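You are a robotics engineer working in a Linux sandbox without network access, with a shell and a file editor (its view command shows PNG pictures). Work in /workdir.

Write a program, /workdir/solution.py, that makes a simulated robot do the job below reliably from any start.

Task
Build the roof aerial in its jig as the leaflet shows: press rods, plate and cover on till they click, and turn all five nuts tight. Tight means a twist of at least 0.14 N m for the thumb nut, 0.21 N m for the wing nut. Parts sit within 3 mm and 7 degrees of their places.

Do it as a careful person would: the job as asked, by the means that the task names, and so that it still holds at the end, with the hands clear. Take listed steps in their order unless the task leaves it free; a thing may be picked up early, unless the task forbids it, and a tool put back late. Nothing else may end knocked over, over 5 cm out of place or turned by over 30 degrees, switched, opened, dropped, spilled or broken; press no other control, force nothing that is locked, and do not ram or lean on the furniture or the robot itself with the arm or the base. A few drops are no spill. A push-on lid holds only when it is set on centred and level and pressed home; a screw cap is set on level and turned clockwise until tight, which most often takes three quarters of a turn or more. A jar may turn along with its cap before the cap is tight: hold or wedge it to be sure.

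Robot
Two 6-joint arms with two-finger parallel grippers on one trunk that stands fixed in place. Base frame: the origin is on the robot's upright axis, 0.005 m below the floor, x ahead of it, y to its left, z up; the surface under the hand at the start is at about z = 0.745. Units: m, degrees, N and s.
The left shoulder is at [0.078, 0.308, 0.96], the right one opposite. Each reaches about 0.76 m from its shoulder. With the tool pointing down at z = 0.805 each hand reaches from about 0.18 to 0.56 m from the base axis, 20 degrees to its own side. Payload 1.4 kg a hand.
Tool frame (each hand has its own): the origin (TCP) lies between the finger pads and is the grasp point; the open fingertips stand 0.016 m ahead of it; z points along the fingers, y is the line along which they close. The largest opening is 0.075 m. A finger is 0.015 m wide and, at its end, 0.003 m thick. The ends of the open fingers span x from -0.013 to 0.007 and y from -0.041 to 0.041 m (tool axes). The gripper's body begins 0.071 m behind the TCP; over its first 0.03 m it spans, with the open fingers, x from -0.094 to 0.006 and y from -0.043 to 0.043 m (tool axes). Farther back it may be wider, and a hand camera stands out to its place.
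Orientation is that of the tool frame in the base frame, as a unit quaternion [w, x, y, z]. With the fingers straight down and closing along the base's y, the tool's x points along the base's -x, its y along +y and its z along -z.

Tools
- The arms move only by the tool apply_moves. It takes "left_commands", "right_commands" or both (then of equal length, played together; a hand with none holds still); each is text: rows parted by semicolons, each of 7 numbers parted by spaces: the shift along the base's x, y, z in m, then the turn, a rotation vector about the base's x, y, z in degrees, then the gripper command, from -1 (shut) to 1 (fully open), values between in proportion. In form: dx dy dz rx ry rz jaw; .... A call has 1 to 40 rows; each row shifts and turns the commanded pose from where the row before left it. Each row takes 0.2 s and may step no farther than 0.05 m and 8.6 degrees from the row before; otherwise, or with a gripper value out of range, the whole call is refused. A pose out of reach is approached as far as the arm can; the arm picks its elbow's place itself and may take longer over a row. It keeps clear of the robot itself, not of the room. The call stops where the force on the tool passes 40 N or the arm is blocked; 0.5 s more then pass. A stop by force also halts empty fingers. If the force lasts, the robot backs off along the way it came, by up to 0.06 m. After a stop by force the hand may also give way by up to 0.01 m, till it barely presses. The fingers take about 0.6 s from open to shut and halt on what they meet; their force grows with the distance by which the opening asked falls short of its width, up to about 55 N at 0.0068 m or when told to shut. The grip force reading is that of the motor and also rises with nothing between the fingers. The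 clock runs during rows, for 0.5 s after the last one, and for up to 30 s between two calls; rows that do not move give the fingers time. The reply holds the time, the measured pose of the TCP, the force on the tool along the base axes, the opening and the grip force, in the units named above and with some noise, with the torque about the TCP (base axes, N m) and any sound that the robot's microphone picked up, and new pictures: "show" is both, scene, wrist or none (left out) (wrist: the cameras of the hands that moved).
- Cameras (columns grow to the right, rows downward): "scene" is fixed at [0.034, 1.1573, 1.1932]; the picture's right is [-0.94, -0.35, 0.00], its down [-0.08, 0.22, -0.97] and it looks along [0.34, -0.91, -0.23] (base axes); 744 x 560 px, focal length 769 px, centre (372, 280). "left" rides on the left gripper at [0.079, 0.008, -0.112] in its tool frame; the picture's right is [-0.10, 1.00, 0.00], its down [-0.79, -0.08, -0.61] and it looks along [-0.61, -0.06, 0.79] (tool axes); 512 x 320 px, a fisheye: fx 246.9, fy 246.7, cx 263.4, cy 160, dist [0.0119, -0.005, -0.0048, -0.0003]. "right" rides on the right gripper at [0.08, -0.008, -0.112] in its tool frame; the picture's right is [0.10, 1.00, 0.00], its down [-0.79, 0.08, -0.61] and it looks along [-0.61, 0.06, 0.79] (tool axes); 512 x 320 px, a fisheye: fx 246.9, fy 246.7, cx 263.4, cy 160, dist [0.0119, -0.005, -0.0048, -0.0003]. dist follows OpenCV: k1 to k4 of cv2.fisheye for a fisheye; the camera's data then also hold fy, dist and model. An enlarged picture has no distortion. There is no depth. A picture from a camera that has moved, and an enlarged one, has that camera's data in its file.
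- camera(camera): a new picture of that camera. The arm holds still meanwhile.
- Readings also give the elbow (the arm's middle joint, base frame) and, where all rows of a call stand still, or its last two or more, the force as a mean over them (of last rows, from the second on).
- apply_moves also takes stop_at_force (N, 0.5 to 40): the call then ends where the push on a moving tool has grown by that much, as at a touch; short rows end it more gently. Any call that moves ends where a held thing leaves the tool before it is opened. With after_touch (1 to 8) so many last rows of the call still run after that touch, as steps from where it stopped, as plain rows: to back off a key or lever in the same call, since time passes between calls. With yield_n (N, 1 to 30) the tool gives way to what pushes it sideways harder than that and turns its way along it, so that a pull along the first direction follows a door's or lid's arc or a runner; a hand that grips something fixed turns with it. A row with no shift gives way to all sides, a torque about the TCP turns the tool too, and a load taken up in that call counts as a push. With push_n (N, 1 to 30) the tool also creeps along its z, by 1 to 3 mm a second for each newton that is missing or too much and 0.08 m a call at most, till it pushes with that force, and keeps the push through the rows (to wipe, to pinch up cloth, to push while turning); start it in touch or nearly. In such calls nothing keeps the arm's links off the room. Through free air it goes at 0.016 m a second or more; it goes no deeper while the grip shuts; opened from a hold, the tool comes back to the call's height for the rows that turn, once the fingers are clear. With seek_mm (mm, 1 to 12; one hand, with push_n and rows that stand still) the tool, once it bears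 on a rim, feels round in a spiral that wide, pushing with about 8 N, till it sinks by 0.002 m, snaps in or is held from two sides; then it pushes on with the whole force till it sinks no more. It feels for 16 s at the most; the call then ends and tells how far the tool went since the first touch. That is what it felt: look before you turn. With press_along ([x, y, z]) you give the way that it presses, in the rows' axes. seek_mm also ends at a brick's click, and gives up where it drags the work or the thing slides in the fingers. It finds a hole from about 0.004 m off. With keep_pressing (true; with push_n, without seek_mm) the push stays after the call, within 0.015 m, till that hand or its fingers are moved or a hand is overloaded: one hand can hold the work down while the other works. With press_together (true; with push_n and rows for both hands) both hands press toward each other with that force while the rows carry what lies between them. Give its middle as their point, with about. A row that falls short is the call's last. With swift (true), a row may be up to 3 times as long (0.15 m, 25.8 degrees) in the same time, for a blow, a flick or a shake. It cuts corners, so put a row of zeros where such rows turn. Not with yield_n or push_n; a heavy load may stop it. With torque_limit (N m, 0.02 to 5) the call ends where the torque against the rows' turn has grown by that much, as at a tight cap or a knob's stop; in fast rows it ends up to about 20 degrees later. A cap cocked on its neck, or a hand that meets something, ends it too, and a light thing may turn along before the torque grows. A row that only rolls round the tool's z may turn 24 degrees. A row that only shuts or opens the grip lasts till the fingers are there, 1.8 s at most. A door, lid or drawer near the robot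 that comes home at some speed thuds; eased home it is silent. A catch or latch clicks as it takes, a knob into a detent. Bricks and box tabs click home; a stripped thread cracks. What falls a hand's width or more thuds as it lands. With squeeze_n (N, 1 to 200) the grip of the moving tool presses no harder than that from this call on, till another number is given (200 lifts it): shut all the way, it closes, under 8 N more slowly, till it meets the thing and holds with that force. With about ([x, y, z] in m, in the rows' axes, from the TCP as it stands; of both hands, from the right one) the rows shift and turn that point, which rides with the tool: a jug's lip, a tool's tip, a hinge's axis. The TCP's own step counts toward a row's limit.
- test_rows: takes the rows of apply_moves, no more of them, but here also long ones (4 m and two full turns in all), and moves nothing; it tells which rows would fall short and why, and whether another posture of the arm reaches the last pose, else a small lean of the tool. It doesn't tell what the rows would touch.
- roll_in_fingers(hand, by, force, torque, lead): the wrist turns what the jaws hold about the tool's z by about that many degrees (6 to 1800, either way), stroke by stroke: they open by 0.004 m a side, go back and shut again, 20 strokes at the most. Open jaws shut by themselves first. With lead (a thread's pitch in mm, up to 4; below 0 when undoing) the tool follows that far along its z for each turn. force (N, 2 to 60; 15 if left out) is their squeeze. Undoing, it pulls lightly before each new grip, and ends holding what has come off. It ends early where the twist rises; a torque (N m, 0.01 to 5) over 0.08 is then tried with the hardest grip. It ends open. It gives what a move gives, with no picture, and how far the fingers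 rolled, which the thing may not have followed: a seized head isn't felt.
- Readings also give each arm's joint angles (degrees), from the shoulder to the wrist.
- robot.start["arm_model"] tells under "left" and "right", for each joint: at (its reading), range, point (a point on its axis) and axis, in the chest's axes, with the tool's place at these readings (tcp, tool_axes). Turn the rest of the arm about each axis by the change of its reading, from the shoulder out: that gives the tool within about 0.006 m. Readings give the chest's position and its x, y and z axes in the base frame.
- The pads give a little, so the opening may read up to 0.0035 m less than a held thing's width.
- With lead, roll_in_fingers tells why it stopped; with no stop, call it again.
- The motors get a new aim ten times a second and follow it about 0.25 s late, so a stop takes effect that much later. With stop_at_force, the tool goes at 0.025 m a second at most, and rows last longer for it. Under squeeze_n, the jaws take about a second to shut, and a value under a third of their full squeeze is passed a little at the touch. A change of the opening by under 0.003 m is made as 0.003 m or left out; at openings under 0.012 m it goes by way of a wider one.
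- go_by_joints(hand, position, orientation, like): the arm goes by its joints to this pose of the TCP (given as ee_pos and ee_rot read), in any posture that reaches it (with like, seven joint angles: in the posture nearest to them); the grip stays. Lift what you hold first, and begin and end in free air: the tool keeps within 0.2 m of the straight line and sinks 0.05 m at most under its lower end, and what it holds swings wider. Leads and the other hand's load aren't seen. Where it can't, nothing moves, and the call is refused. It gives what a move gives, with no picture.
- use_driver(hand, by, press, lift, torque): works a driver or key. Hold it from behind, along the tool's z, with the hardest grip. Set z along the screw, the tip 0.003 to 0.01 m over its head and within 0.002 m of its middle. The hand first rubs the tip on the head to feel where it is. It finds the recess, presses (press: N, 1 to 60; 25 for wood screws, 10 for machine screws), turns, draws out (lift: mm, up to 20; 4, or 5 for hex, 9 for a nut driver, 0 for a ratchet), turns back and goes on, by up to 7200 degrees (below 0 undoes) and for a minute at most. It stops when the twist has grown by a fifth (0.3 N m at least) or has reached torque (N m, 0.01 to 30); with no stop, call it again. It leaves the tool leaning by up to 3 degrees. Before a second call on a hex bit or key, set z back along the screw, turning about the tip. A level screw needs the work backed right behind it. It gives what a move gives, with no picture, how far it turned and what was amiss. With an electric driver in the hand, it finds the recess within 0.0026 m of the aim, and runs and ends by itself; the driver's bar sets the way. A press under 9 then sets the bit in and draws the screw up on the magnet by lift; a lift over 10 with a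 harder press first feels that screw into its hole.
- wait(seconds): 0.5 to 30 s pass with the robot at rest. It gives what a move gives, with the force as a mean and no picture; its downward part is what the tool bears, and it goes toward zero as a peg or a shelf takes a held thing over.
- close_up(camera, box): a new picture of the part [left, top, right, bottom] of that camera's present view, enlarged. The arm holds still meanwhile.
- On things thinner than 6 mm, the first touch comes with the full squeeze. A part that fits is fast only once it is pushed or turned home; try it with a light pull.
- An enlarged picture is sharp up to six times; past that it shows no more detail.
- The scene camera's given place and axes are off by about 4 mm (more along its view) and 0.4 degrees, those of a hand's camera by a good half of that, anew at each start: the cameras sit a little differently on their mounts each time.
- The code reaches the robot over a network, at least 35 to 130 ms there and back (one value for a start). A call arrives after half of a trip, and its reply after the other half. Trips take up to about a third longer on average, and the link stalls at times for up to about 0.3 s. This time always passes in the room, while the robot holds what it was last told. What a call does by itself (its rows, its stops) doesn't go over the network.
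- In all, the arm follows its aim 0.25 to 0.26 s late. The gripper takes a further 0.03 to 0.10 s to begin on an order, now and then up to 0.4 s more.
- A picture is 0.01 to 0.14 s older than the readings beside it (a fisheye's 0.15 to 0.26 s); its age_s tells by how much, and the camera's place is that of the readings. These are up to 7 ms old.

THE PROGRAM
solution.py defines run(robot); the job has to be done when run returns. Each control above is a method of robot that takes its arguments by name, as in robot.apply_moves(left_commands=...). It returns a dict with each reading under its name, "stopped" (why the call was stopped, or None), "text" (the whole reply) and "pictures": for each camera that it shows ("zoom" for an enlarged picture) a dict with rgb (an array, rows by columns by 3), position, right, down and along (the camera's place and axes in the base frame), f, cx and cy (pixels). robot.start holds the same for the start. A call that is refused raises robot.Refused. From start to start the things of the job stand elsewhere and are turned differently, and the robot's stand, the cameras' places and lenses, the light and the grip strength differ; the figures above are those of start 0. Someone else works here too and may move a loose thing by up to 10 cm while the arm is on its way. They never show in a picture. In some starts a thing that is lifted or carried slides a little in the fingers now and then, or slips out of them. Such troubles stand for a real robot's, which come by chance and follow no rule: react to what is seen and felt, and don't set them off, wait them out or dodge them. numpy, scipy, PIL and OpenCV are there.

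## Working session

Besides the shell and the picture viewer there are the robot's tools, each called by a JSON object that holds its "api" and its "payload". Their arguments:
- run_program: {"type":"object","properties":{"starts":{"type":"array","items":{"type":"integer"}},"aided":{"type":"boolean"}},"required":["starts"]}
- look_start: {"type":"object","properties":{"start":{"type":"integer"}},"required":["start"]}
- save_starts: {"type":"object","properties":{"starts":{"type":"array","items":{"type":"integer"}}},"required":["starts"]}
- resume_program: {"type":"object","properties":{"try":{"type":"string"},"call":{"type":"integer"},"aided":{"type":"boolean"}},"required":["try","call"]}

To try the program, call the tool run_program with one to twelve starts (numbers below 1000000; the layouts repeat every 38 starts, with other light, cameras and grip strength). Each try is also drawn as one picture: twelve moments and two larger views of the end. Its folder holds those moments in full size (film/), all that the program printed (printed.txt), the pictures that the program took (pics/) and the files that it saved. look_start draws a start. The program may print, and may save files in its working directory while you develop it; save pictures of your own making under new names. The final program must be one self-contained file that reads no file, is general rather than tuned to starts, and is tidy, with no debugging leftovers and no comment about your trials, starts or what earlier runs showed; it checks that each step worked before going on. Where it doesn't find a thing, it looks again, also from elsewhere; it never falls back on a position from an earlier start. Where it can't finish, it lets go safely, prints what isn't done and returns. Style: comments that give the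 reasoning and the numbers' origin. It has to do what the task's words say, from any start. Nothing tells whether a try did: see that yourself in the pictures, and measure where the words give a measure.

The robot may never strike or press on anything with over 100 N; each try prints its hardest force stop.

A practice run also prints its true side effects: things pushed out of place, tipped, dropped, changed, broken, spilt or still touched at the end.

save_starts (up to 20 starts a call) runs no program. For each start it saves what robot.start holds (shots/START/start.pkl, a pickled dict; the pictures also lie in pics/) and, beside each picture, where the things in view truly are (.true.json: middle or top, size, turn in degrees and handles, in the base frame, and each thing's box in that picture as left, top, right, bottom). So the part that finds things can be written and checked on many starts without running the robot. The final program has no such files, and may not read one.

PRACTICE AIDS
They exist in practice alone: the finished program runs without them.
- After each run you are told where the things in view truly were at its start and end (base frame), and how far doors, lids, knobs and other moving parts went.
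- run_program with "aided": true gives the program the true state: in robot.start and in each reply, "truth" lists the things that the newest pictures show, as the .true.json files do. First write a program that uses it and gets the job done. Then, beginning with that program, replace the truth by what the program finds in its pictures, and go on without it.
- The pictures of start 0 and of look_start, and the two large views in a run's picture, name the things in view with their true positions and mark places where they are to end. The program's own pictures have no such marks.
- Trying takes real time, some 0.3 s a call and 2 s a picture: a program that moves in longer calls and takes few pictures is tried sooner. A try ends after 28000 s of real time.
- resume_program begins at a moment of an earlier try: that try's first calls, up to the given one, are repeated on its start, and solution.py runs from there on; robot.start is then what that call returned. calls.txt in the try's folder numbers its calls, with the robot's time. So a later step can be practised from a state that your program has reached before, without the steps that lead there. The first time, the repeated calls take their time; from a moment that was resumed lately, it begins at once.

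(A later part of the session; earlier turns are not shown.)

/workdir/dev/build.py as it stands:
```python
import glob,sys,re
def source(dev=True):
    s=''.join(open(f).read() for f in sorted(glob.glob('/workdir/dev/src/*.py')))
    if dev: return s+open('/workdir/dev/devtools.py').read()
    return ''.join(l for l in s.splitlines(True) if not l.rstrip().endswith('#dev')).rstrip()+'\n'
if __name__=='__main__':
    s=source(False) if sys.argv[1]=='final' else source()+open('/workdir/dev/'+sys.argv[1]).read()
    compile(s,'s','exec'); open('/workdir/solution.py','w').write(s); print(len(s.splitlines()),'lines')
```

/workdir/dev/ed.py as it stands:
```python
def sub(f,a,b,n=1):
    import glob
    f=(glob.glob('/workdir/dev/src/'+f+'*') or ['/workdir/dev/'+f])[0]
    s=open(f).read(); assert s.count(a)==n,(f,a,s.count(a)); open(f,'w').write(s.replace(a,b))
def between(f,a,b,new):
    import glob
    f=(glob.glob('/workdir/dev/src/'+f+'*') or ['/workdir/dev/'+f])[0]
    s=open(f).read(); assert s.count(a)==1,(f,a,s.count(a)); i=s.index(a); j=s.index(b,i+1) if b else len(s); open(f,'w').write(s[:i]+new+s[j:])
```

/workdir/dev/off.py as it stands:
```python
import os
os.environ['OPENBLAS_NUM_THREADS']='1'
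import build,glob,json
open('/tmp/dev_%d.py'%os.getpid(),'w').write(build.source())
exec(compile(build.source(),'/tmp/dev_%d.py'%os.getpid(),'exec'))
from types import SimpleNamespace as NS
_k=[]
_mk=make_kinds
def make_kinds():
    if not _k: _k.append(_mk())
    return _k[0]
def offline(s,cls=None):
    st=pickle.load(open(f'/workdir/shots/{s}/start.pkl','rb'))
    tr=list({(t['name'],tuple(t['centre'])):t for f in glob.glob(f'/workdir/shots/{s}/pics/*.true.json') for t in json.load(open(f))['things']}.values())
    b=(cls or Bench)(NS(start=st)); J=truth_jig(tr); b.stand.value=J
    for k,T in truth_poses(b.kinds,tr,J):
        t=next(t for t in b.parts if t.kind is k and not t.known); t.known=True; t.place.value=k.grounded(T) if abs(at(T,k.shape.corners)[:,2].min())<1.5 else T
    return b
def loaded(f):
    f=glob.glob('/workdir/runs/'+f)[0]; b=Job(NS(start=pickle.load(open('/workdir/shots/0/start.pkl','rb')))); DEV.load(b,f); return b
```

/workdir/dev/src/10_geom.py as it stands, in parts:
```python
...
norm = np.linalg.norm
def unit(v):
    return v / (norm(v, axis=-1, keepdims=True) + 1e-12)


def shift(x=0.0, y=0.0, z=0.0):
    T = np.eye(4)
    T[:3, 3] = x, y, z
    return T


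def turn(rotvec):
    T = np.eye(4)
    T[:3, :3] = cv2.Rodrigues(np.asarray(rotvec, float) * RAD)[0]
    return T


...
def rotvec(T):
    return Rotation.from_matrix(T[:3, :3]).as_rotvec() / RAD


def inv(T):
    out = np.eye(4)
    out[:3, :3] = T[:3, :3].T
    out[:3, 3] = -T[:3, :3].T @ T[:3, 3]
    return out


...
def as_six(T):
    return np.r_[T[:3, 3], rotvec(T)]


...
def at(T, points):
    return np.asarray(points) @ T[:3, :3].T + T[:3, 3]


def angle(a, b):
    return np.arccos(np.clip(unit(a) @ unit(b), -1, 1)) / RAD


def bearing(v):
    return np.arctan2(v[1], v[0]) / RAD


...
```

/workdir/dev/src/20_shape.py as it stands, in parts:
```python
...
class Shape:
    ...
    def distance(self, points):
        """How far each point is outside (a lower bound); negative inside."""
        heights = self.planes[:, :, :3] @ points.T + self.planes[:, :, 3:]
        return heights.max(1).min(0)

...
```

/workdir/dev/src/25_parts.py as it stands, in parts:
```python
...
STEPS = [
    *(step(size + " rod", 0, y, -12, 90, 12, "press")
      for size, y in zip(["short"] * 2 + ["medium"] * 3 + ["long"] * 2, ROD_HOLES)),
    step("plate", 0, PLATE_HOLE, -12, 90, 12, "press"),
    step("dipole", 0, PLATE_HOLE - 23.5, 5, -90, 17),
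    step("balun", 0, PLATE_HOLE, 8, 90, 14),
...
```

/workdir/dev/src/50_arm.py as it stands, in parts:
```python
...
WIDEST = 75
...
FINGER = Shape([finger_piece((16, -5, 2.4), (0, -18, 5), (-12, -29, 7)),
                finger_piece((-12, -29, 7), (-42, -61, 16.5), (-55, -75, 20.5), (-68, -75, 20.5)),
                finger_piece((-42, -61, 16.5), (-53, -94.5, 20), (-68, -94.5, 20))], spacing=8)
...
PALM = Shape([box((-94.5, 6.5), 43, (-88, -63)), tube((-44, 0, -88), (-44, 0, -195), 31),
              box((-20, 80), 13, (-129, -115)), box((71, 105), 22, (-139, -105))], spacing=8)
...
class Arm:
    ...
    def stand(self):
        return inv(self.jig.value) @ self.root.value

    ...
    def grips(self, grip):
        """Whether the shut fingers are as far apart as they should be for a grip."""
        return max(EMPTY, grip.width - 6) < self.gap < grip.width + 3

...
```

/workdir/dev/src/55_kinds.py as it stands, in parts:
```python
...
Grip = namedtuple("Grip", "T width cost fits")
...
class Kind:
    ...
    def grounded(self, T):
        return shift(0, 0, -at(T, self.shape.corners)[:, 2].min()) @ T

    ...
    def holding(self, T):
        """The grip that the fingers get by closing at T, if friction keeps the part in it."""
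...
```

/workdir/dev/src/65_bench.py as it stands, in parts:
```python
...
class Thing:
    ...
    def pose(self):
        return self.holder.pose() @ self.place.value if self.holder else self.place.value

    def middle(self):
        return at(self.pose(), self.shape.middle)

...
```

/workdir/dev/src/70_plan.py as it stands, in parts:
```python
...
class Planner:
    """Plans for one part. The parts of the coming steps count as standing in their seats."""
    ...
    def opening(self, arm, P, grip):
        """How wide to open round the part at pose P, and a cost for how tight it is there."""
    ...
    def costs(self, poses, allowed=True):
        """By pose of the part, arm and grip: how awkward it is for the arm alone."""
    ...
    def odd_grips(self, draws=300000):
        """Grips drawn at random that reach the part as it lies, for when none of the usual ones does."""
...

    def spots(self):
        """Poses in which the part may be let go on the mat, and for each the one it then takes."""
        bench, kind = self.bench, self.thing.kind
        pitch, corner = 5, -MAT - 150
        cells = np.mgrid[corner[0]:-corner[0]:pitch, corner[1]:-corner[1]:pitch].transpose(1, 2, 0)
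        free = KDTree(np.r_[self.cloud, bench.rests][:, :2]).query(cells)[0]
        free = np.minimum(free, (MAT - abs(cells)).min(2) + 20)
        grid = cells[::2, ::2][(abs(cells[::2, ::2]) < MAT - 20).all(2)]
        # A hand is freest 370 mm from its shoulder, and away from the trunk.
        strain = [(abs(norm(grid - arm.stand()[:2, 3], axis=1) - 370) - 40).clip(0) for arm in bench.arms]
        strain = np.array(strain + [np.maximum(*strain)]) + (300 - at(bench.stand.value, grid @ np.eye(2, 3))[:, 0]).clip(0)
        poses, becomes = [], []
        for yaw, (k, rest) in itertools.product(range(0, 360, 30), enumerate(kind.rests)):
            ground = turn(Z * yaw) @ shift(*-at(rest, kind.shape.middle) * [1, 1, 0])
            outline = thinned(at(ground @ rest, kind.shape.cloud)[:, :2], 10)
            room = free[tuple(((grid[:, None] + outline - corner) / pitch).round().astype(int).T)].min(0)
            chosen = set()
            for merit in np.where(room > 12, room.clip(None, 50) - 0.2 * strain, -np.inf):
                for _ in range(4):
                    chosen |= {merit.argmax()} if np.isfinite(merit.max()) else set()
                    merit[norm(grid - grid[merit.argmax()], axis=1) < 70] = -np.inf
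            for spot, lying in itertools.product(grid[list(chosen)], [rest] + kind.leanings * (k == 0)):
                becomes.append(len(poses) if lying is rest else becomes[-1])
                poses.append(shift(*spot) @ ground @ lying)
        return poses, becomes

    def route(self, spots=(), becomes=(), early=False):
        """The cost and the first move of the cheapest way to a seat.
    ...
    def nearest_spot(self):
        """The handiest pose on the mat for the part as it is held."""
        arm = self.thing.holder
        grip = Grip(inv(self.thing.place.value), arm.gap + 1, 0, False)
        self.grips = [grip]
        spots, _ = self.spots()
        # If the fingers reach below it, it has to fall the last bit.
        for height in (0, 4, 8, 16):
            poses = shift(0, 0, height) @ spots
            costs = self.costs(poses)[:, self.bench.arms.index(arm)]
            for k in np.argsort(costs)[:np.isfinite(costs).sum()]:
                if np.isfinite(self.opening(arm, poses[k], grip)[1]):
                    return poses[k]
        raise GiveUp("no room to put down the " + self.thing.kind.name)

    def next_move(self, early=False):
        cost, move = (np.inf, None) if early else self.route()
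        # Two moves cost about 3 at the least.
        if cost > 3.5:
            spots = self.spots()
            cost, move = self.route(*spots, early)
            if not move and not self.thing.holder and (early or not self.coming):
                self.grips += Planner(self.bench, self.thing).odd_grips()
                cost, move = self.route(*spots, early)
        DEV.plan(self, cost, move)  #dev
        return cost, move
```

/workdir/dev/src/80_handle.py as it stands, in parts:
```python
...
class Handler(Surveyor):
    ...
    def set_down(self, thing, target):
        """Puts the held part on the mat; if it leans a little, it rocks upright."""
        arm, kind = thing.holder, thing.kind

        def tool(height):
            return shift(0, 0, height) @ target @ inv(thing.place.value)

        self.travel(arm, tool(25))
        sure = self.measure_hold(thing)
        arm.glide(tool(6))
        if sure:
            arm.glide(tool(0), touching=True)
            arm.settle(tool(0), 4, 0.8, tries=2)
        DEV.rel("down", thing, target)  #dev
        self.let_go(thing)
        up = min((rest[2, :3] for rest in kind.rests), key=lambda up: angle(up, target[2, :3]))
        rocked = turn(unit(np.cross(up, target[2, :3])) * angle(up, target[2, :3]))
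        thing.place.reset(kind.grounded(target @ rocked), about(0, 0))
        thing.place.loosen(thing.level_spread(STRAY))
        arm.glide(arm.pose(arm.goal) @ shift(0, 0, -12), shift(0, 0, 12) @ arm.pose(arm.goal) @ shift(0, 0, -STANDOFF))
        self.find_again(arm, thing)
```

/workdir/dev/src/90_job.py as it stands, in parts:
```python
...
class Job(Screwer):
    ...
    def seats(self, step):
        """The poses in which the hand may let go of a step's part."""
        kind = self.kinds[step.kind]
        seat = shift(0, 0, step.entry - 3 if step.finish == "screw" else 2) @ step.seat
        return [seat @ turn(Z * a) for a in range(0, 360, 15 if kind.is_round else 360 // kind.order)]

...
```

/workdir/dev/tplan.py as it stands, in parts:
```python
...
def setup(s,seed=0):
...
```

View /workdir/runs/042_start6/film.png

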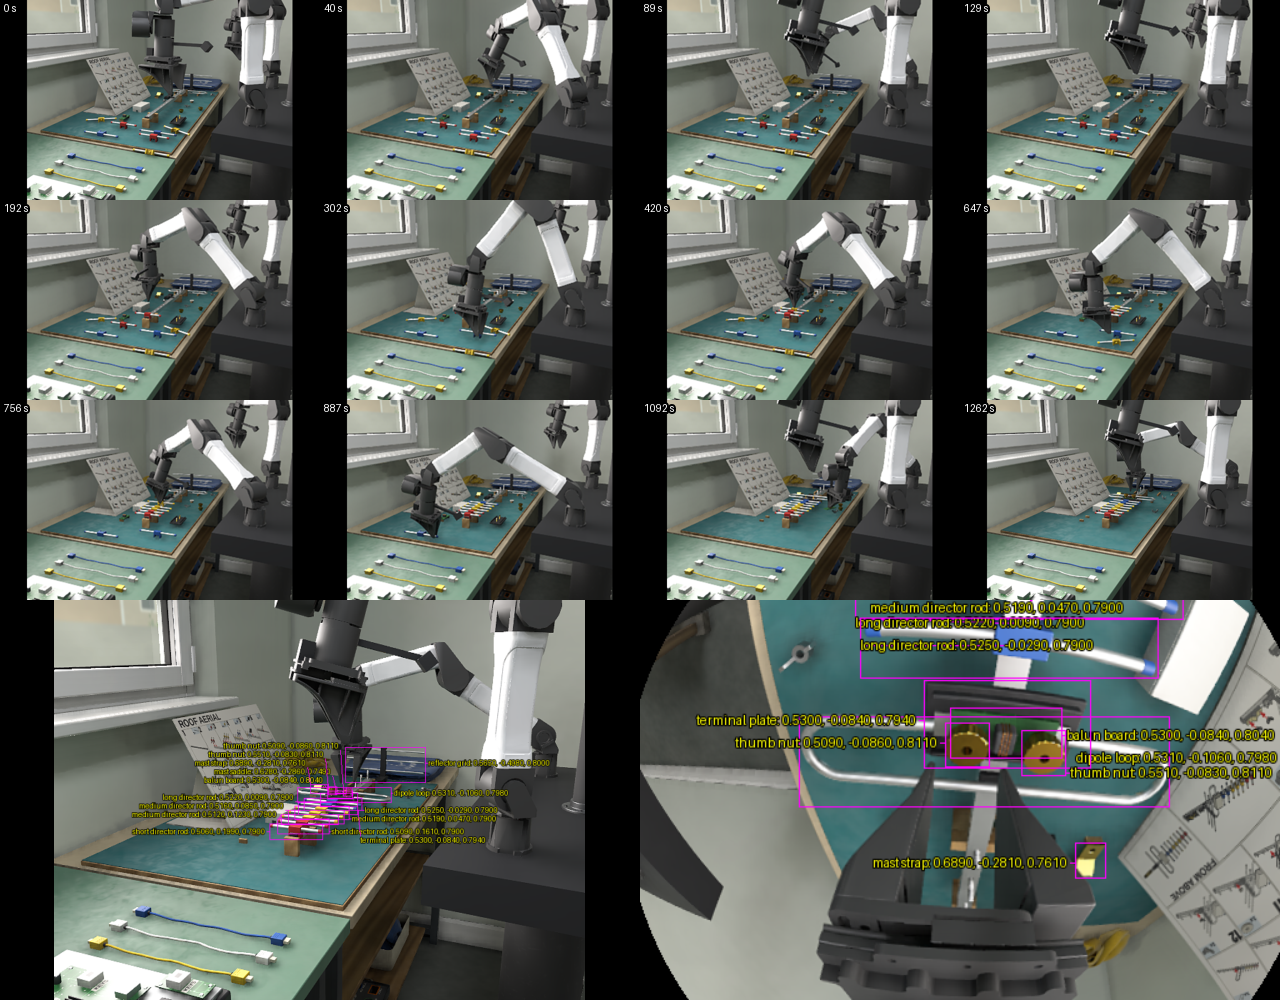

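```bash
cd /workdir/dev; cat > t54.py <<'E'
from off import *
for s in range(20):
    b=offline(s); o=offline(s+38); L=[]
    ps=[t for t in b.parts if t.known]; ps+=[u for u in o.parts if u.known and all(norm(u.middle()-t.middle())>8 for t in ps)]
    for t in ps:
        d=min(norm((t.middle()-a.stand()[:3,3])[:2]) for a in b.arms)
        if d>590 or t.kind.name=='cover': L.append('%s(%.0f,%.0f,y%.0f):%.0f'%(t.kind.name[:3],*t.middle()[:2],bearing(t.pose()[:3,0]),d))
    print(s,as_six(b.stand.value)[[0,1,5]].round(),as_six(o.stand.value)[[0,1,5]].round(),*L)
E
python t54.py
```

```text
0 [ 486. -135.   -4.] [ 486. -135.   -4.] sho(216,291,y-32):679 bal(136,239,y-0):612 cov(-114,-7,y-96):353
1 [468. -62.   5.] [468. -62.   5.] thu(145,95,y-150):600
2 [472. -44.  -2.] [472. -44.  -2.] sho(214,327,y42):637 thu(119,79,y-139):598 cov(-101,66,y-86):416
3 [386.  65.  -0.] [386.  65.  -0.]
4 [ 364. -112.   -4.] [ 464. -119.   -4.] cov(-125,59,y178):314
5 [ 385. -105.   -5.] [ 385. -105.   -5.]
6 [529. -79.   5.] [ 301. -220.  -40.] med(221,300,y-63):667 bal(136,240,y0):598 str(142,-215,y-90):629 cov(130,68,y-5):664
7 [359.  68.   7.] [476. -69.   7.] cov(-109,102,y148):229
8 [ 521. -102.   -6.] [ 521. -102.   -6.] med(86,378,y-90):590 lon(86,416,y-90):593 bal(136,239,y0):648
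9 [444.  21.   1.] [444.  21.   1.]
10 [414. -84.   4.] [414. -84.   4.]
11 [398.  -4.  -3.] [450.  43.  -3.] cov(-101,28,y67):361
12 [433.  84.   4.] [433.  84.   4.] cov(-151,-9,y-83):324
13 [406. -83.  -2.] [406. -83.  -2.]
14 [378.  81.   2.] [378.  81.   2.]
15 [509.  24.  -1.] [509.  24.  -1.] sho(203,292,y36):655 cov(-92,78,y35):409 str(142,-215,y-90):599
16 [406. -32.   6.] [351.  12.   6.]
17 [389. -95.  -1.] [389. -95.  -1.]
18 [521.  14.  -4.] [521.  14.  -4.] lon(157,479,y107):674 bal(136,240,y-0):615 thu(135,54,y-42):646 thu(138,129,y-127):630 str(142,-216,y-90):595
19 [476.   6.   5.] [476.   6.   5.] sho(205,314,y-178):592
```

```bash
cd /workdir/dev; cat > e.py <<'E'
from ed import *
between('55_','    def holding','    def nearest','''    def holding(self, T):
        """The grip that the fingers get by closing at T, if any; the likelier the part is to squirm, the dearer."""
        points = at(inv(T), np.r_[self.shape.cloud, self.shape.corners])
        outside = FINGER.solids[0].planes
        outside = outside[abs(outside[:, 1]) < 0.01]
        outside = (points @ outside[:, :3].T + outside[:, 3]).max(1)
        # It should come to the same if the blades are off by a millimetre or two.
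        sure, maybe = points[outside < -2], points[outside < 1]
        if len(sure) < 2 or np.ptp(sure[:, 1]) < 6 or np.ptp(maybe[:, 1]) > WIDEST - 8:
            return None
        low, high = sure[:, 1].min(), sure[:, 1].max()
        one, other = sure[sure[:, 1] < low + 0.5, ::2], sure[sure[:, 1] > high - 0.5, ::2]
        skew = norm(one[:, None] - other, axis=2).min() / (high - low)
        unsure = np.ptp(maybe[:, 1]) - (high - low)
        T = T @ shift(0, (low + high) / 2, 0)
        if skew < 0.7 and unsure < 3.5 and PALM.distance(at(inv(T), self.shape.cloud)).min() > 5:
            # The pads' friction is about 0.4; half of it is counted on. A part that turns
            # in the closing fingers is looked at anew, and mostly lies handier than before.
            squirms = skew > 0.2 or unsure > 1.2
            lever = norm(at(T, Z * 10) - self.shape.middle)
            return Grip(T, high - low, 1.5 + 10 * skew + 4 * squirms + lever / 30, False)

''')
E
python e.py; (timeout 550 python tplan.py 6 > /tmp/a.txt 2>&1 &  timeout 550 python tplan.py 8 > /tmp/b.txt 2>&1; wait); cat /tmp/a.txt /tmp/b.txt; grep "cover\|NONE" /tmp/plan_6.txt | cut -c1-200;  grep "wing" /tmp/plan_8.txt | cut -c1-200
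```

```text
START 6 [529. -79.] 87s moves 35  []
     me:l20/58>(-115,432) th:r0/0>(-135,-258)@3 co:r52/52>!(-95,-218)@3 me:l22/10>(-124,108) me:r10/68>(-95,42) me:l40/40>!(-88,23) me:r10/68>(-95,42) wi:r34/20>(-127,67)@6 lo:l18/69>(-85,-28) wi:r37/37>!(-137,-393)@7 wi:r24/24>!(-145,3)@7 ba:l30/30>(-135,142) st:r38/38>(-105,-248)@13 wi:l28/35>(-145,62) wi:r28/35>(-145,-398) wi:r18/45>(-145,-398)
START 8 [ 521. -102.] 83s moves 23 BAD [(19, 'wing nut', array([ 81., -42.,   6.]), 'no grip')]
     ba:l47/47>!(-145,-168)@0 co:r20/20>(-135,112)@2 th:l40/40>(-115,32)@4 wi:r38/25>(-105,-258)@7 wi:r28/25>(-95,-208)@7
[0 0s w21] plan cover NONE [129.9  67.6   0.    0.    0.   -5. ]
[0 0s w28] plan cover 11.86 right via [129.9  67.6   0. ] -> [ -95. -218.    0.] up 0 0 w 52.26 tip [ -0.3 -10.5  22.6] lean 52 52
[0 0s w28] plan cover 1.58 right final [ -95. -218.    0.] -> [ 0.  -4.1 53. ] up 0 0 w 50.0 tip [ 0.   2.7 12.5] lean 20 20
[0 0s w51] plan wing nut NONE [-64.4 -67.   10.3 111.1  45.2  27.2]
[0 0s w58] plan wing nut NONE [136.2 -71.7   6.7 -53.1  87.  -90.1]
[0 0s w72] plan wing nut NONE [  94.3 -134.1    6.7  -87.9    5.9   -6.1]
[0 0s w81] plan cover 1.58 right final [ -95. -218.    0.] -> [ 0.  -4.1 53. ] up 0 0 w 50.0 tip [ 0.   2.7 12.5] lean 20 20
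[0 0s w83] plan strap NONE [ 141.6 -215.4   10.2    0.     0.   -90. ]
[0 0s w10] plan wing nut NONE [ 75.5 -48.   10.3  46.7 131.2  78.9]
[0 0s w18] plan wing nut NONE [ 75.5 -48.   10.3  46.7 131.2  78.9]
[0 0s w20] plan wing nut NONE [ -51.3 -124.3    6.7   -8.  -121.1  125.4]
[0 0s w23] plan wing nut 5.18 right via [ -51.3 -124.3    6.7] -> [-105.  -258.     2.8] up 88 25 w 32.6 tip [0.  0.  6.4] lean 38 25
[0 0s w23] plan wing nut 1.08 right final [-105. -258.    0.] -> [   0.  -262.1   71. ] up 0 0 w 32.6 tip [ 0.  0. 10.] lean 0 0
[0 0s w24] plan wing nut NONE [ -91.4 -109.3    6.7  -77.1  -50.6   52.4]
[0 0s w26] plan wing nut 4.03 right via [ -91.4 -109.3    6.7] -> [ -95.  -208.     3.8] up 88 35 w 32.6 tip [ 0.   3.5 12. ] lean 28 25
[0 0s w26] plan wing nut 1.07 right final [ -95. -208.    0.] -> [   0.  -262.1   71. ] up 0 0 w 32.6 tip [ 0.  0. 10.] lean 0 0
[0 0s w47] plan wing nut NONE [ 75.5 -48.   10.3  46.7 131.2  78.9]
[0 0s w47] plan wing nut 1.09 right final [-105. -258.    0.] -> [   0.  -142.1   62. ] up 0 0 w 32.6 tip [ 0.  0. 10.] lean 0 0
[0 0s w47] plan wing nut 1.08 right final [ -95. -208.    0.] -> [   0.  -142.1   62. ] up 0 0 w 32.6 tip [ 0.  0. 10.] lean 0 0
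[0 0s w67] plan wing nut NONE [ 75.5 -48.   10.3  46.7 131.2  78.9]
[0 0s w67] plan wing nut 1.09 right final [-105. -258.    0.] -> [   0.  -194.1   71. ] up 0 0 w 32.6 tip [ 0.  0. 10.] lean 0 0
[0 0s w87] plan wing nut NONE [ 75.5 -48.   10.3  46.7 131.2  78.9]
```

```bash
cd /workdir/dev; cat > t55.py <<'E'
from tplan import *
b=setup(8); t=min(b.parts,key=lambda t:norm(t.middle()[:2]-[81,-42]))
print([(u.kind.name,u.middle()) for u in b.parts if norm(u.middle()-t.middle())<130],[norm((t.middle()-a.stand()[:3,3])[:2]) for a in b.arms])
p=Planner(b,t); P=t.pose(); print(P)
G=list(p.odd_grips()); print(len(G),[round(g.cost,1) for g in G[:20]])
E
python t55.py
```

```text
[('thumb nut', array([-21.5,  18.3,   8. ])), ('wing nut', array([ 80.8, -41.5,   5.8]))] [np.float64(701.7640738433876), np.float64(557.0250950372271)]
[[ -0.8   0.3   0.6  75.5]
 [  0.6   0.4   0.7 -48. ]
 [  0.    0.9  -0.5  10.3]
 [  0.    0.    0.    1. ]]
60 [np.float64(1.9), np.float64(1.9), np.float64(1.9), np.float64(1.9), np.float64(2.0), np.float64(2.0), np.float64(2.0), np.float64(2.0), np.float64(2.1), np.float64(2.1), np.float64(2.1), np.float64(2.1), np.float64(2.2), np.float64(2.2), np.float64(2.3), np.float64(2.3), np.float64(2.4), np.float64(2.5), np.float64(2.5), np.float64(2.5)]
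```

```bash
cd /workdir/dev; cat >> t55.py <<'E'
p=Planner(b,t,b.seats(STEPS[19])); n=len(p.grips); p.grips+=G
sp,bec=p.spots(); tab=p.costs(sp).reshape(len(sp),2,-1)
for j,g in list(enumerate(G))[::4]: print('w %.1f'%g.width,'y',g.T[:3,1],'z',g.T[:3,2],'tip',at(g.T,Z*16),'lean %.0f'%angle((P@g.T)[:3,2],-Z),np.isfinite(tab[:,1,n+j]).sum())
c=p.costs([P]).reshape(2,-1)[1,:n]
for j in np.flatnonzero(np.isfinite(c)): print(j,p.grips[j].width,c[j],p.opening(b.arms[1],P,p.grips[j]))
print(p.route(sp,bec)[0])
E
python t55.py; grep -n "def wing_nut_shape" -A10 src/25_parts.py
```

```text
[('thumb nut', array([-21.5,  18.3,   8. ])), ('wing nut', array([ 80.8, -41.5,   5.8]))] [np.float64(701.7640738433876), np.float64(557.0250950372271)]
[[ -0.8   0.3   0.6  75.5]
 [  0.6   0.4   0.7 -48. ]
 [  0.    0.9  -0.5  10.3]
 [  0.    0.    0.    1. ]]
60 [np.float64(1.9), np.float64(1.9), np.float64(1.9), np.float64(1.9), np.float64(2.0), np.float64(2.0), np.float64(2.0), np.float64(2.0), np.float64(2.1), np.float64(2.1), np.float64(2.1), np.float64(2.1), np.float64(2.2), np.float64(2.2), np.float64(2.3), np.float64(2.3), np.float64(2.4), np.float64(2.5), np.float64(2.5), np.float64(2.5)]
w 16.3 y [ 0.6 -0.6 -0.6] z [-0.1 -0.7  0.7] tip [ 2.  -0.9  7.4] lean 14 0
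w 15.0 y [0.5 0.7 0.5] z [ 0.1 -0.6  0.8] tip [-2.6 -0.1  6.5] lean 28 0
w 16.1 y [-0.3  0.7  0.6] z [-0.5 -0.7  0.5] tip [-3.2 -1.   4.2] lean 32 0
w 16.0 y [-0.4  0.7  0.7] z [-0.1 -0.7  0.7] tip [ 2.4 -1.   7.1] lean 16 0
w 16.1 y [-0.7  0.5  0.5] z [-0.4 -0.8  0.3] tip [-2.8 -1.5  2.5] lean 26 0
w 15.8 y [-0.5  0.7  0.5] z [-0.5 -0.7  0.5] tip [-0.2 -0.6  5.2] lean 29 0
w 15.0 y [-0.4  0.7  0.5] z [-0.5 -0.7  0.5] tip [-1.2  0.2  3.3] lean 34 0
w 14.8 y [0.6 0.3 0.7] z [-0.4 -0.7  0.6] tip [-6.8 -0.9 10.8] lean 24 0
w 15.5 y [-0.4  0.5  0.7] z [-0.4 -0.8  0.3] tip [ 0.6 -1.5  6.1] lean 27 0
w 15.3 y [0.1 0.6 0.8] z [-0.3 -0.7  0.6] tip [-0.6 -2.3  7. ] lean 21 0
w 14.9 y [-0.2  0.8  0.5] z [-0.  -0.5  0.8] tip [ 4.9 -0.   6.4] lean 29 0
w 14.5 y [0.6 0.5 0.7] z [-0.4 -0.6  0.7] tip [-8.2  0.6 12. ] lean 31 0
w 25.8 y [1.  0.1 0.2] z [-0.1 -0.6  0.8] tip [ 4.  -3.2  6.4] lean 24 0
w 27.1 y [0.8 0.2 0.5] z [-0.4 -0.5  0.8] tip [ 2.5  1.3 10.6] lean 36 0
w 13.5 y [-0.6  0.6  0.6] z [ 0.2 -0.6  0.8] tip [2.  1.3 5.9] lean 30 0
292 32.6 1.694417 (np.float64(38.6), inf)
294 32.6 1.41126 (np.float64(38.6), inf)
296 32.6 1.7162348 (np.float64(46.6), np.float64(0.222833350321801))
inf
119:def wing_nut_shape():
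120-    wing = [(5, 0.7), (16.3, 9.3), (16.3, 19), (11, 19), (5, 8.3)]
121-    solids = [Solid([(x * s, y, z) for x, z in wing for y in (-1.5, 1.5)]) for s in SIDES]
122-    return Shape(solids + [tube((0, 0, 0), (0, 0, 9.3), 6.7)],
123-                 [hole((0, 0, 9.3), 3.1, weight=1), hole((0, 0, 0), 3.1, axis=-Z, weight=1)], spacing=1)
124-
125-
126-def mirrored_profile(points):
127-    return [Solid([(x * s, y, z) for x, z in points for y in (-12, 12)]) for s in SIDES]
128-
129-
```

```bash
cd /workdir/dev; cat > e.py <<'E'
from ed import *
sub('70_','''    def spots(self):
''','''    def spots(self, odd_rests=()):
''')
sub('70_','enumerate(kind.rests)):','enumerate([*kind.rests, *odd_rests])):')
sub('70_','''            spots = self.spots()
            cost, move = self.route(*spots, early)
''','''            cost, move = self.route(*self.spots(), early)
''')
sub('70_','''                cost, move = self.route(*spots, early)
''','''                # Some of these can only put the part down the same way up as it lies now.
                as_it_lies = self.thing.kind.grounded(turn(rotvec(self.thing.pose())))
                cost, move = self.route(*self.spots([as_it_lies]), early)
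''')
sub('70_','''        spots, _ = self.spots()
''','''        spots, _ = self.spots()
''')
sub('80_','''        up = min((rest[2, :3] for rest in kind.rests), key=lambda up: angle(up, target[2, :3]))
        rocked = turn(unit(np.cross(up, target[2, :3])) * angle(up, target[2, :3]))
''','''        lean = angle(Z, target[2, :3])
        rocked = turn(unit(np.cross(Z, target[2, :3])) * lean * (lean < 45))
''')
E
python e.py; grep -n "def unit" -A4 src/10_geom.py; (timeout 550 python tplan.py 18 0 15 > /tmp/a.txt 2>&1 &  timeout 550 python tplan.py 8 6 > /tmp/b.txt 2>&1; wait); cat /tmp/a.txt /tmp/b.txt
```

```text
31:def unit(v):
32-    return v / (norm(v, axis=-1, keepdims=True) + 1e-12)
33-
34-
35-def shift(x=0.0, y=0.0, z=0.0):
START 18 [521.  14.] 92s moves 31  []
     ba:l26/26>!(-135,192)@0 th:l23/23>!(-135,-108)@2 th:l30/30>!(-65,352)@3 lo:l0/50>(-126,-242) lo:r10/68>(-105,-58) wi:r10/10>(-90,-266)@6 wi:r36/31>!(-115,-199)@6 lo:l45/45>(-98,-59) lo:l10/68>(5,392) wi:r12/47>!(-65,-408)@7 wi:r28/35>(-65,-408) wi:r18/45>(-65,-408)
START 0 [ 486. -135.] 74s moves 32  []
     ba:l42/42>!(-135,82)@0 sh:l35/35>!(-112,-87) sh:r10/68>(-115,442) th:r0/0>(-95,-98)@2 me:l10/68>(-115,432) th:r10/10>!(-85,-258)@5 co:r0/0>(-125,-198)@5 wi:r20/20>(-130,190)@6 wi:r10/10>(-137,147)@6 wi:r28/2>(-140,-270)@7 wi:l28/35>(-145,22) wi:l28/35>(-145,22) wi:r28/35>(-145,-398)
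START 15 [509.  24.] 72s moves 32  []
     sh:l20/20>(-108,3) sh:r10/68>(-75,162) sh:l44/44>!(-157,-193) sh:r10/68>(-75,162) th:l20/20>(-65,442)@2 co:l0/0>(-135,72)@2 th:l0/0>(-55,332)@4 me:l20/58>(-55,42) wi:r32/43>!(-135,-208)@6 wi:r2/2>(-150,-140)@6 wi:r30/10>(-85,-249)@7 wi:r28/35>(-65,-408) wi:r28/35>(-85,-258)
START 8 [ 521. -102.] 40s moves 27  []
     ba:l47/47>!(-145,-168)@0 co:r20/20>(-135,112)@2 th:l40/40>(-115,32)@4 wi:r22/22>(-146,184)@5 wi:r38/25>(-105,-258)@7 wi:r28/25>(-95,-208)@7 wi:l30/10>(-125,303) wi:l28/35>(-135,42)
START 6 [529. -79.] 90s moves 35  []
     me:l20/58>(-115,432) th:r0/0>(-135,-258)@3 co:r52/52>!(-95,-218)@3 me:l22/10>(-124,108) me:r10/68>(-95,42) me:l40/40>!(-98,33) me:r10/68>(-95,42) wi:r34/20>(-127,67)@6 lo:l18/69>(-85,-28) wi:r37/37>!(-137,-393)@7 wi:r24/24>!(-137,106)@7 ba:l30/30>(-125,22) st:r38/38>(-105,-248)@13 wi:l28/35>(-145,62) wi:r28/35>(-85,-288) wi:r28/35>(-145,-398)
```

```bash
cd /workdir/dev; cat src/85_build.py src/87_screw.py
```

```text
# ----------------------------------------------------------------------------
# Fitting the parts
# ----------------------------------------------------------------------------

# Where to aim after a part has caught on its stud's top: the same again, then round about.
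RETRIES = [0 * X] * 3 + [level(a) * (0.8 + a / 1500) for a in range(0, 1200, 137)]


class Builder(Handler):
    def sight_seat(self, arm, thing, seat):
        """Measures the aerial and the part in the same picture, so that the arm's errors drop out."""
        points = np.r_[at(thing.pose(), thing.shape.corners), [seat[:3, 3] + Y * 55 * s for s in SIDES]]
        picture = self.close_up(arm, points)
        near = [t for t in self.parts if t.fitted and t is not thing and abs(t.middle() - seat[:3, 3])[1] < 60]
        landmarks = [self.jig] + sorted(near, key=lambda t: abs(t.shape.radius - 50))[:2]
        self.unseen = 0 if any([self.measure(arm, picture, t) for t in landmarks]) else self.unseen + 1
        if self.unseen > 8:
            raise GiveUp("the aerial isn't in its jig any more")
        return self.measure(arm, picture, thing)

    def insert(self, thing, seat, step):
        """Brings the held part over its seat, and down as far as it goes by itself."""
        arm, entry = thing.holder, step.entry
        # A nut slides down to where the thread begins.
        lowest = entry - 5 if step.finish == "screw" else 1

        def tool(offset):
            return shift(*offset) @ seat @ inv(thing.place.value)

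        def sight():
            if not self.sight_seat(arm, thing, seat) and not self.measure_hold(thing):
                raise Mishap("it has shifted in the fingers")
            q = arm.angles(tool(Z * entry))
            if (q < LOWEST).any() or (q > HIGHEST).any():
                raise Mishap("held like this, it can't be set on straight")

        def height():
            return (thing.pose() - seat)[2, 3]

        def sink(offset, heights):
            # Once the part is past its entry, it is only friction that stops the arm short.
            for way in (heights, [heights[-1] - 1.5]):
                arm.bear_down([tool(offset + Z * h) for h in [*way, way[-1]]],
                              [0] * len(way) + [1.5], thing.place.value[:3, 3])
                DEV.rel("sink %.0f" % way[-1], thing, seat)  #dev
                if not heights[-1] + 2.8 < height() < entry - 1:
                    break
            return height() < heights[-1] + 2.8

        self.travel(arm, tool(Z * max(entry + 16, 32)))
        sight()
        for attempt, offset in enumerate(RETRIES):
            arm.glide(tool(offset + Z * (entry + 4)))
            sight()
            DEV.rel("seen", thing, seat)  #dev
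            arm.settle(tool(offset + Z * (entry + 2.5)), 0.45, 1.3, [thing.place.value[:3, 3]], tries=5)
            # Short rows, as the joints break loose one after another and a long one would swerve.
            if sink(offset, entry + np.array([1.7, 0.9, 0.1, -0.8, -2, -3.5, -5])):
                if entry - 5 <= lowest or sink(offset, np.linspace(entry - 5, lowest, int(entry / 4) + 1)[1:]):
                    return
            arm.glide(shift(0, 0, max(entry + 7 - height(), 7)) @ arm.pose(), touching=True)
            if attempt > 1 and self.clearance(tool(Z * (lowest + 3)), arm.gap, self.cloud()) < 0:
                raise Mishap("held like this, the fingers are in its way")
        raise Mishap("it doesn't go on")

    def misfit(self, thing, seat):
        """How far a part is beside and above its seat, and how far turned; round ones may only tilt."""
        P = thing.pose()
        off = thing.middle() - at(seat, thing.shape.middle)
        turned = angle(P[:3, 2], Z) if thing.kind.is_round else norm(rotvec(inv(thing.kind.nearest(seat, P)) @ P))
        return np.array([norm(off[:2]), abs(off[2]), turned])

    def confirm(self, arm, thing, seat):
        """Measures a part on the aerial, from elsewhere if it doesn't show from here."""
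        thing.place.loosen(thing.level_spread([0.7, 0.7, 3, 2, 2, 2]))
        if not self.sight_seat(arm, thing, seat):
            views = (self.aim_camera(thing.middle(), far, [a], thing) for far in (220, 300) for a in self.arms)
            if not any(a and self.sight_seat(a, thing, seat) for a in views):
                self.lose(thing, "it isn't on the aerial")
        DEV.rel("end", thing, seat)  #dev

    def withdraw(self, arm, thing, seat):
        """Takes the hand off a part on the aerial, and measures how that sits."""
        if thing.holder:
            self.let_go(thing)
        self.lift(arm, self.cloud())
        self.confirm(arm, thing, seat)

    def latched(self):
        return [sound for sound in self.heard if sound in ("snap", "click", "pop")][-1:] in (["snap"], ["click"])

    def press(self, thing):
        """Presses on the middle of a part with the shut fingers, harder and harder till it clicks."""
        top = at(thing.pose(), Z * thing.shape.boxes[0, 1, 2])
        cloud, options = self.cloud(), []
        cloud = cloud[(cloud[:, 2] > top[2] + 3) | (norm(cloud - top, axis=1) > 25)]
        # The hand leans a little, so that it is known which corner of the fingertips bears.
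        for arm, yaw, lean in itertools.product(self.arms, range(0, 360, 15), (-30, -18, -8, 8, 18, 30)):
            corner = np.array([6.5 if lean < 0 else -5, 0, FINGERTIP])
            T = shift(*top) @ turn(Z * yaw) @ turn(Y * (180 + lean)) @ shift(*-corner)
            options.append((self.reach_cost(arm, T) + self.reach_cost(arm, shift(0, 0, 30) @ T)
                            + (lean / 40) ** 2, arm, T, corner))
        for cost, arm, T, corner in sorted(options, key=lambda option: option[0]):
            if np.isfinite(cost) and min(self.clearance(T, 0, cloud), self.elbow_room(arm, T, cloud)) > 3:
                break
        else:
            raise GiveUp("no finger reaches the " + thing.kind.name)
        arm.opening = 0
        self.travel(arm, shift(0, 0, 16) @ T)
        self.sight_seat(arm, thing, thing.pose())
        arm.glide(shift(0, 0, 5) @ T)
        arm.settle(shift(0, 0, 5) @ T, 1.2, 3, [corner], tries=3)
        arm.glide(T, touching=True)
        arm.bear_down([shift(0, 0, -2) @ T] * 2, [2, 4], corner)
        T = arm.pose()
        # Push fits take up to about 25 N; a call stops by itself at 40 N.
        for force in range(10, 38, 3):
            if not arm.bear_down([T], [force], corner) or self.latched():
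                break
        DEV.say("   pressed", force, self.heard, at(arm.pose(), corner) - top, arm.reply[arm.side + "_wrist_force"])  #dev
        if not arm.adrift:
            arm.bear_down([T] * 3, [force * 0.6, force * 0.3, 0], corner)
        arm.glide(shift(0, 0, 10) @ T, touching=True)
        return arm


# ----------------------------------------------------------------------------
# Turning the nuts
# ----------------------------------------------------------------------------

# A stroke begins with the nut at yaw, and depth is how far the fingers then reach below its top.
Stroke = namedtuple("Stroke", "arm grip yaw length depth")
FINGER_ROOM = 9  # how much wider than a nut the fingers open
TIGHT = {"thumb nut": 0.14, "wing nut": 0.21}  # N m, from the task
LEAD = 0.9 / 360  # mm for a degree; the threads are M5 and M6
MOST_TURNS = 12  # nearly twice what a thread is long
ANY_YAW = [0.3, 0.3, 1, 0.3, 0.3, 36]  # a spread that takes in every turn of a wing nut


class Screwer(Builder):
    def round_about(self, thing, seat):
        """What stands near a nut. The fingertips pass over what is low, or rest on it, as on the balun's core."""
        cloud = self.cloud(but=thing)
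        return cloud[(norm(cloud - seat[:3, 3], axis=1) < 200) & (cloud[:, 2] > seat[2, 3] + 13)]

    def strokes(self, thing, seat):
        """All clockwise turns of a nut on its seat that the arms have room for."""
        cloud, yaws = self.round_about(thing, seat), np.arange(0, -360, -10)
        for arm, grip in itertools.product(self.arms, thing.kind.twists):
            poses = np.array([seat @ turn(Z * yaw) @ grip.T for yaw in yaws])
            depth = thing.shape.corners[:, 2].max() - at(grip.T, FINGER.corners)[:, 2].min()
            costs = self.reach_cost(arm, poses) + self.reach_cost(arm, shift(0, 0, depth + 16) @ poses)
            free = [np.isfinite(cost) and self.clearance(T, grip.width + FINGER_ROOM, cloud) > 2
                    and self.elbow_room(arm, T, cloud) > 0 for cost, T in zip(costs, poses)]
            for k in np.flatnonzero(free):
                yield Stroke(arm, grip, yaws[k], 10 * (np.argmin(np.roll(free, -k)) - 1), depth)

    def askew(self, thing, stroke):
        """How far the fingers would be turned from the nut's wings, as a share of what they bear.

        The blades are wide enough for wing tips 16 degrees askew; closing on the hub, they square the wings up.
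        """
        turned = wrap(stroke.yaw - bearing(thing.pose()[:3, 0]), 360 / thing.kind.order)
        return abs(turned) / (16 if stroke.grip.width > 30 else 24)

    def best_stroke(self, thing, strokes):
        """The stroke that turns farthest from how the nut stands."""
        def merit(stroke):
            askew = self.askew(thing, stroke)
            return (stroke.length - 25 * askew ** 2 - 1000 * (askew > 0.8 or stroke.length < 20)
                    - 0.5 * angle(stroke.grip.T[:3, 2], -Z) - 50 * stroke.grip.cost)

        return max(strokes, key=merit)

    def take_nut(self, thing, seat, strokes):
        """Grips the nut on its stud for the best of the strokes, and returns that."""
        def tool(height):
            P = thing.pose()
            return shift(*P[:2, 3], max(P[2, 3], seat[2, 3]) + height) @ turn(Z * stroke.yaw) @ stroke.grip.T

        for attempt in range(5):
            stroke = self.best_stroke(thing, strokes)
            arm = stroke.arm
            DEV.say("stroke", arm.side, stroke.yaw, stroke.length, stroke.grip.width, angle(stroke.grip.T[:3, 2], -Z))  #dev
            arm.opening = stroke.grip.width + FINGER_ROOM
            self.travel(arm, tool(stroke.depth + 9))
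            if not self.sight_seat(arm, thing, seat) and not attempt:
                self.confirm(arm, thing, seat)
            elif self.askew(thing, stroke) < 1.1:
                break
        DEV.rel("nut", thing, seat)  #dev
        arm.settle(tool(stroke.depth + 6), 2.5, 6, tries=2)
        arm.glide(tool(0), pace=6, touching=True)
        arm.settle(tool(0), 3, 2, tries=1, touching=True)
        DEV.say("    down", at(arm.pose(), Z * 16) - at(tool(0), Z * 16), arm.reply[arm.side + "_wrist_force"])  #dev
        arm.jaws(0)
        if not arm.grips(stroke.grip):
            self.leave_nut(arm, thing, stroke)
            thing.place.loosen(ANY_YAW)
            raise Mishap("the fingers missed the nut")
        return stroke

    def twist(self, arm, thing, angles, **options):
        """Turns the hand about the nut's axis; returns how far it got and the torque that it then bears."""
        T, axis = arm.pose(), thing.pose()[:3, 3]
        # The aerial weighs under 3 N and lies loose in the jig, so the hand keeps it down.
        arm.bear_down([shift(0, 0, -a * LEAD) @ turn_about(axis, Z * -a) @ T for a in angles],
                      [2] * len(angles), at(inv(T), axis), **options)
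        turned = (-rotvec(arm.pose() @ inv(T))[2] + 20) % 360 - 20
        thing.place.reset(thing.place.estimate() @ turn(Z * -turned) @ shift(0, 0, -turned * LEAD), about(0, 0))
        force, torque = arm.reply[arm.side + "_wrist_force"], arm.reply[arm.side + "_ft_torque"]
        torque = (torque + np.cross(arm.pose()[:3, 3] - axis, force) / 1000)[2]
        DEV.say("    twist", angles[-1], turned, at(arm.pose() @ inv(T), axis) - axis, force, "Mz", torque, arm.gap)  #dev
        return turned, torque

    def leave_nut(self, arm, thing, stroke):
        arm.jaws(stroke.grip.width + FINGER_ROOM)
        arm.glide(shift(0, 0, stroke.depth + 13) @ arm.pose(), touching=True)
        thing.place.loosen([0, 0, 0.5, 0.1, 0.1, 8])

    def tighten(self, arm, thing, room, enough):
        """Turns on in small steps, within room degrees; tells whether the torque stayed above enough."""
        torques = [0]
        while room > 0 and len(torques) < 16:
            turned, torque = self.twist(arm, thing, [8])
            room -= turned
            torques.append(torque)
            if min(torques[-2:]) > enough or torque > 1.35 * enough:
                return True
        return False

    def screw(self, thing, seat):
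        """Runs a nut down its stud, and tightens it."""
        tight = TIGHT[thing.kind.name]
        strokes = list(self.strokes(thing, seat))
        if not strokes:
            raise GiveUp("no hand has room to turn the " + thing.kind.name)
        # The stud tells where the nut is; the pictures then need only tell how high, and how it is turned.
        P = thing.pose()
        thing.place.reset(shift(*seat[:2, 3], P[2, 3]) @ turn(Z * bearing(P[:3, 0])), [0.4, 0.4, 1.5, 0.5, 0.5, 3])
        thing.threaded = True
        idle = [0.06]  # the torques read while it runs freely: the joints' friction
        total = 0
        while total < MOST_TURNS * 360 and len(idle) < 100:
            stroke = self.take_nut(thing, seat, strokes)
            arm = stroke.arm
            turned, torque = self.twist(arm, thing, eased(stroke.length // 24 + 2) * stroke.length,
                                        swift=True, torque_limit=tight)
            total += turned
            idle.append(torque)
            # Half as much again as is asked for, since a reading scatters by 0.04 N m.
            enough = max(np.median(idle), 0.06) + 1.5 * tight
            done = ((turned < stroke.length - 8 or torque > enough - tight / 2)
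                    and self.tighten(arm, thing, stroke.length + 8 - turned, enough))
            self.leave_nut(arm, thing, stroke)
            if DEV.fast and len(idle) > (3 if thing.kind.order > 2 else 2): return  #dev
            if "crack" in self.heard:
                raise GiveUp("a thread has stripped")
            if done:
                self.sight_seat(arm, thing, seat)
                DEV.rel("tight", thing, seat)  #dev
                return
        raise Mishap("the nut doesn't get tight")
```

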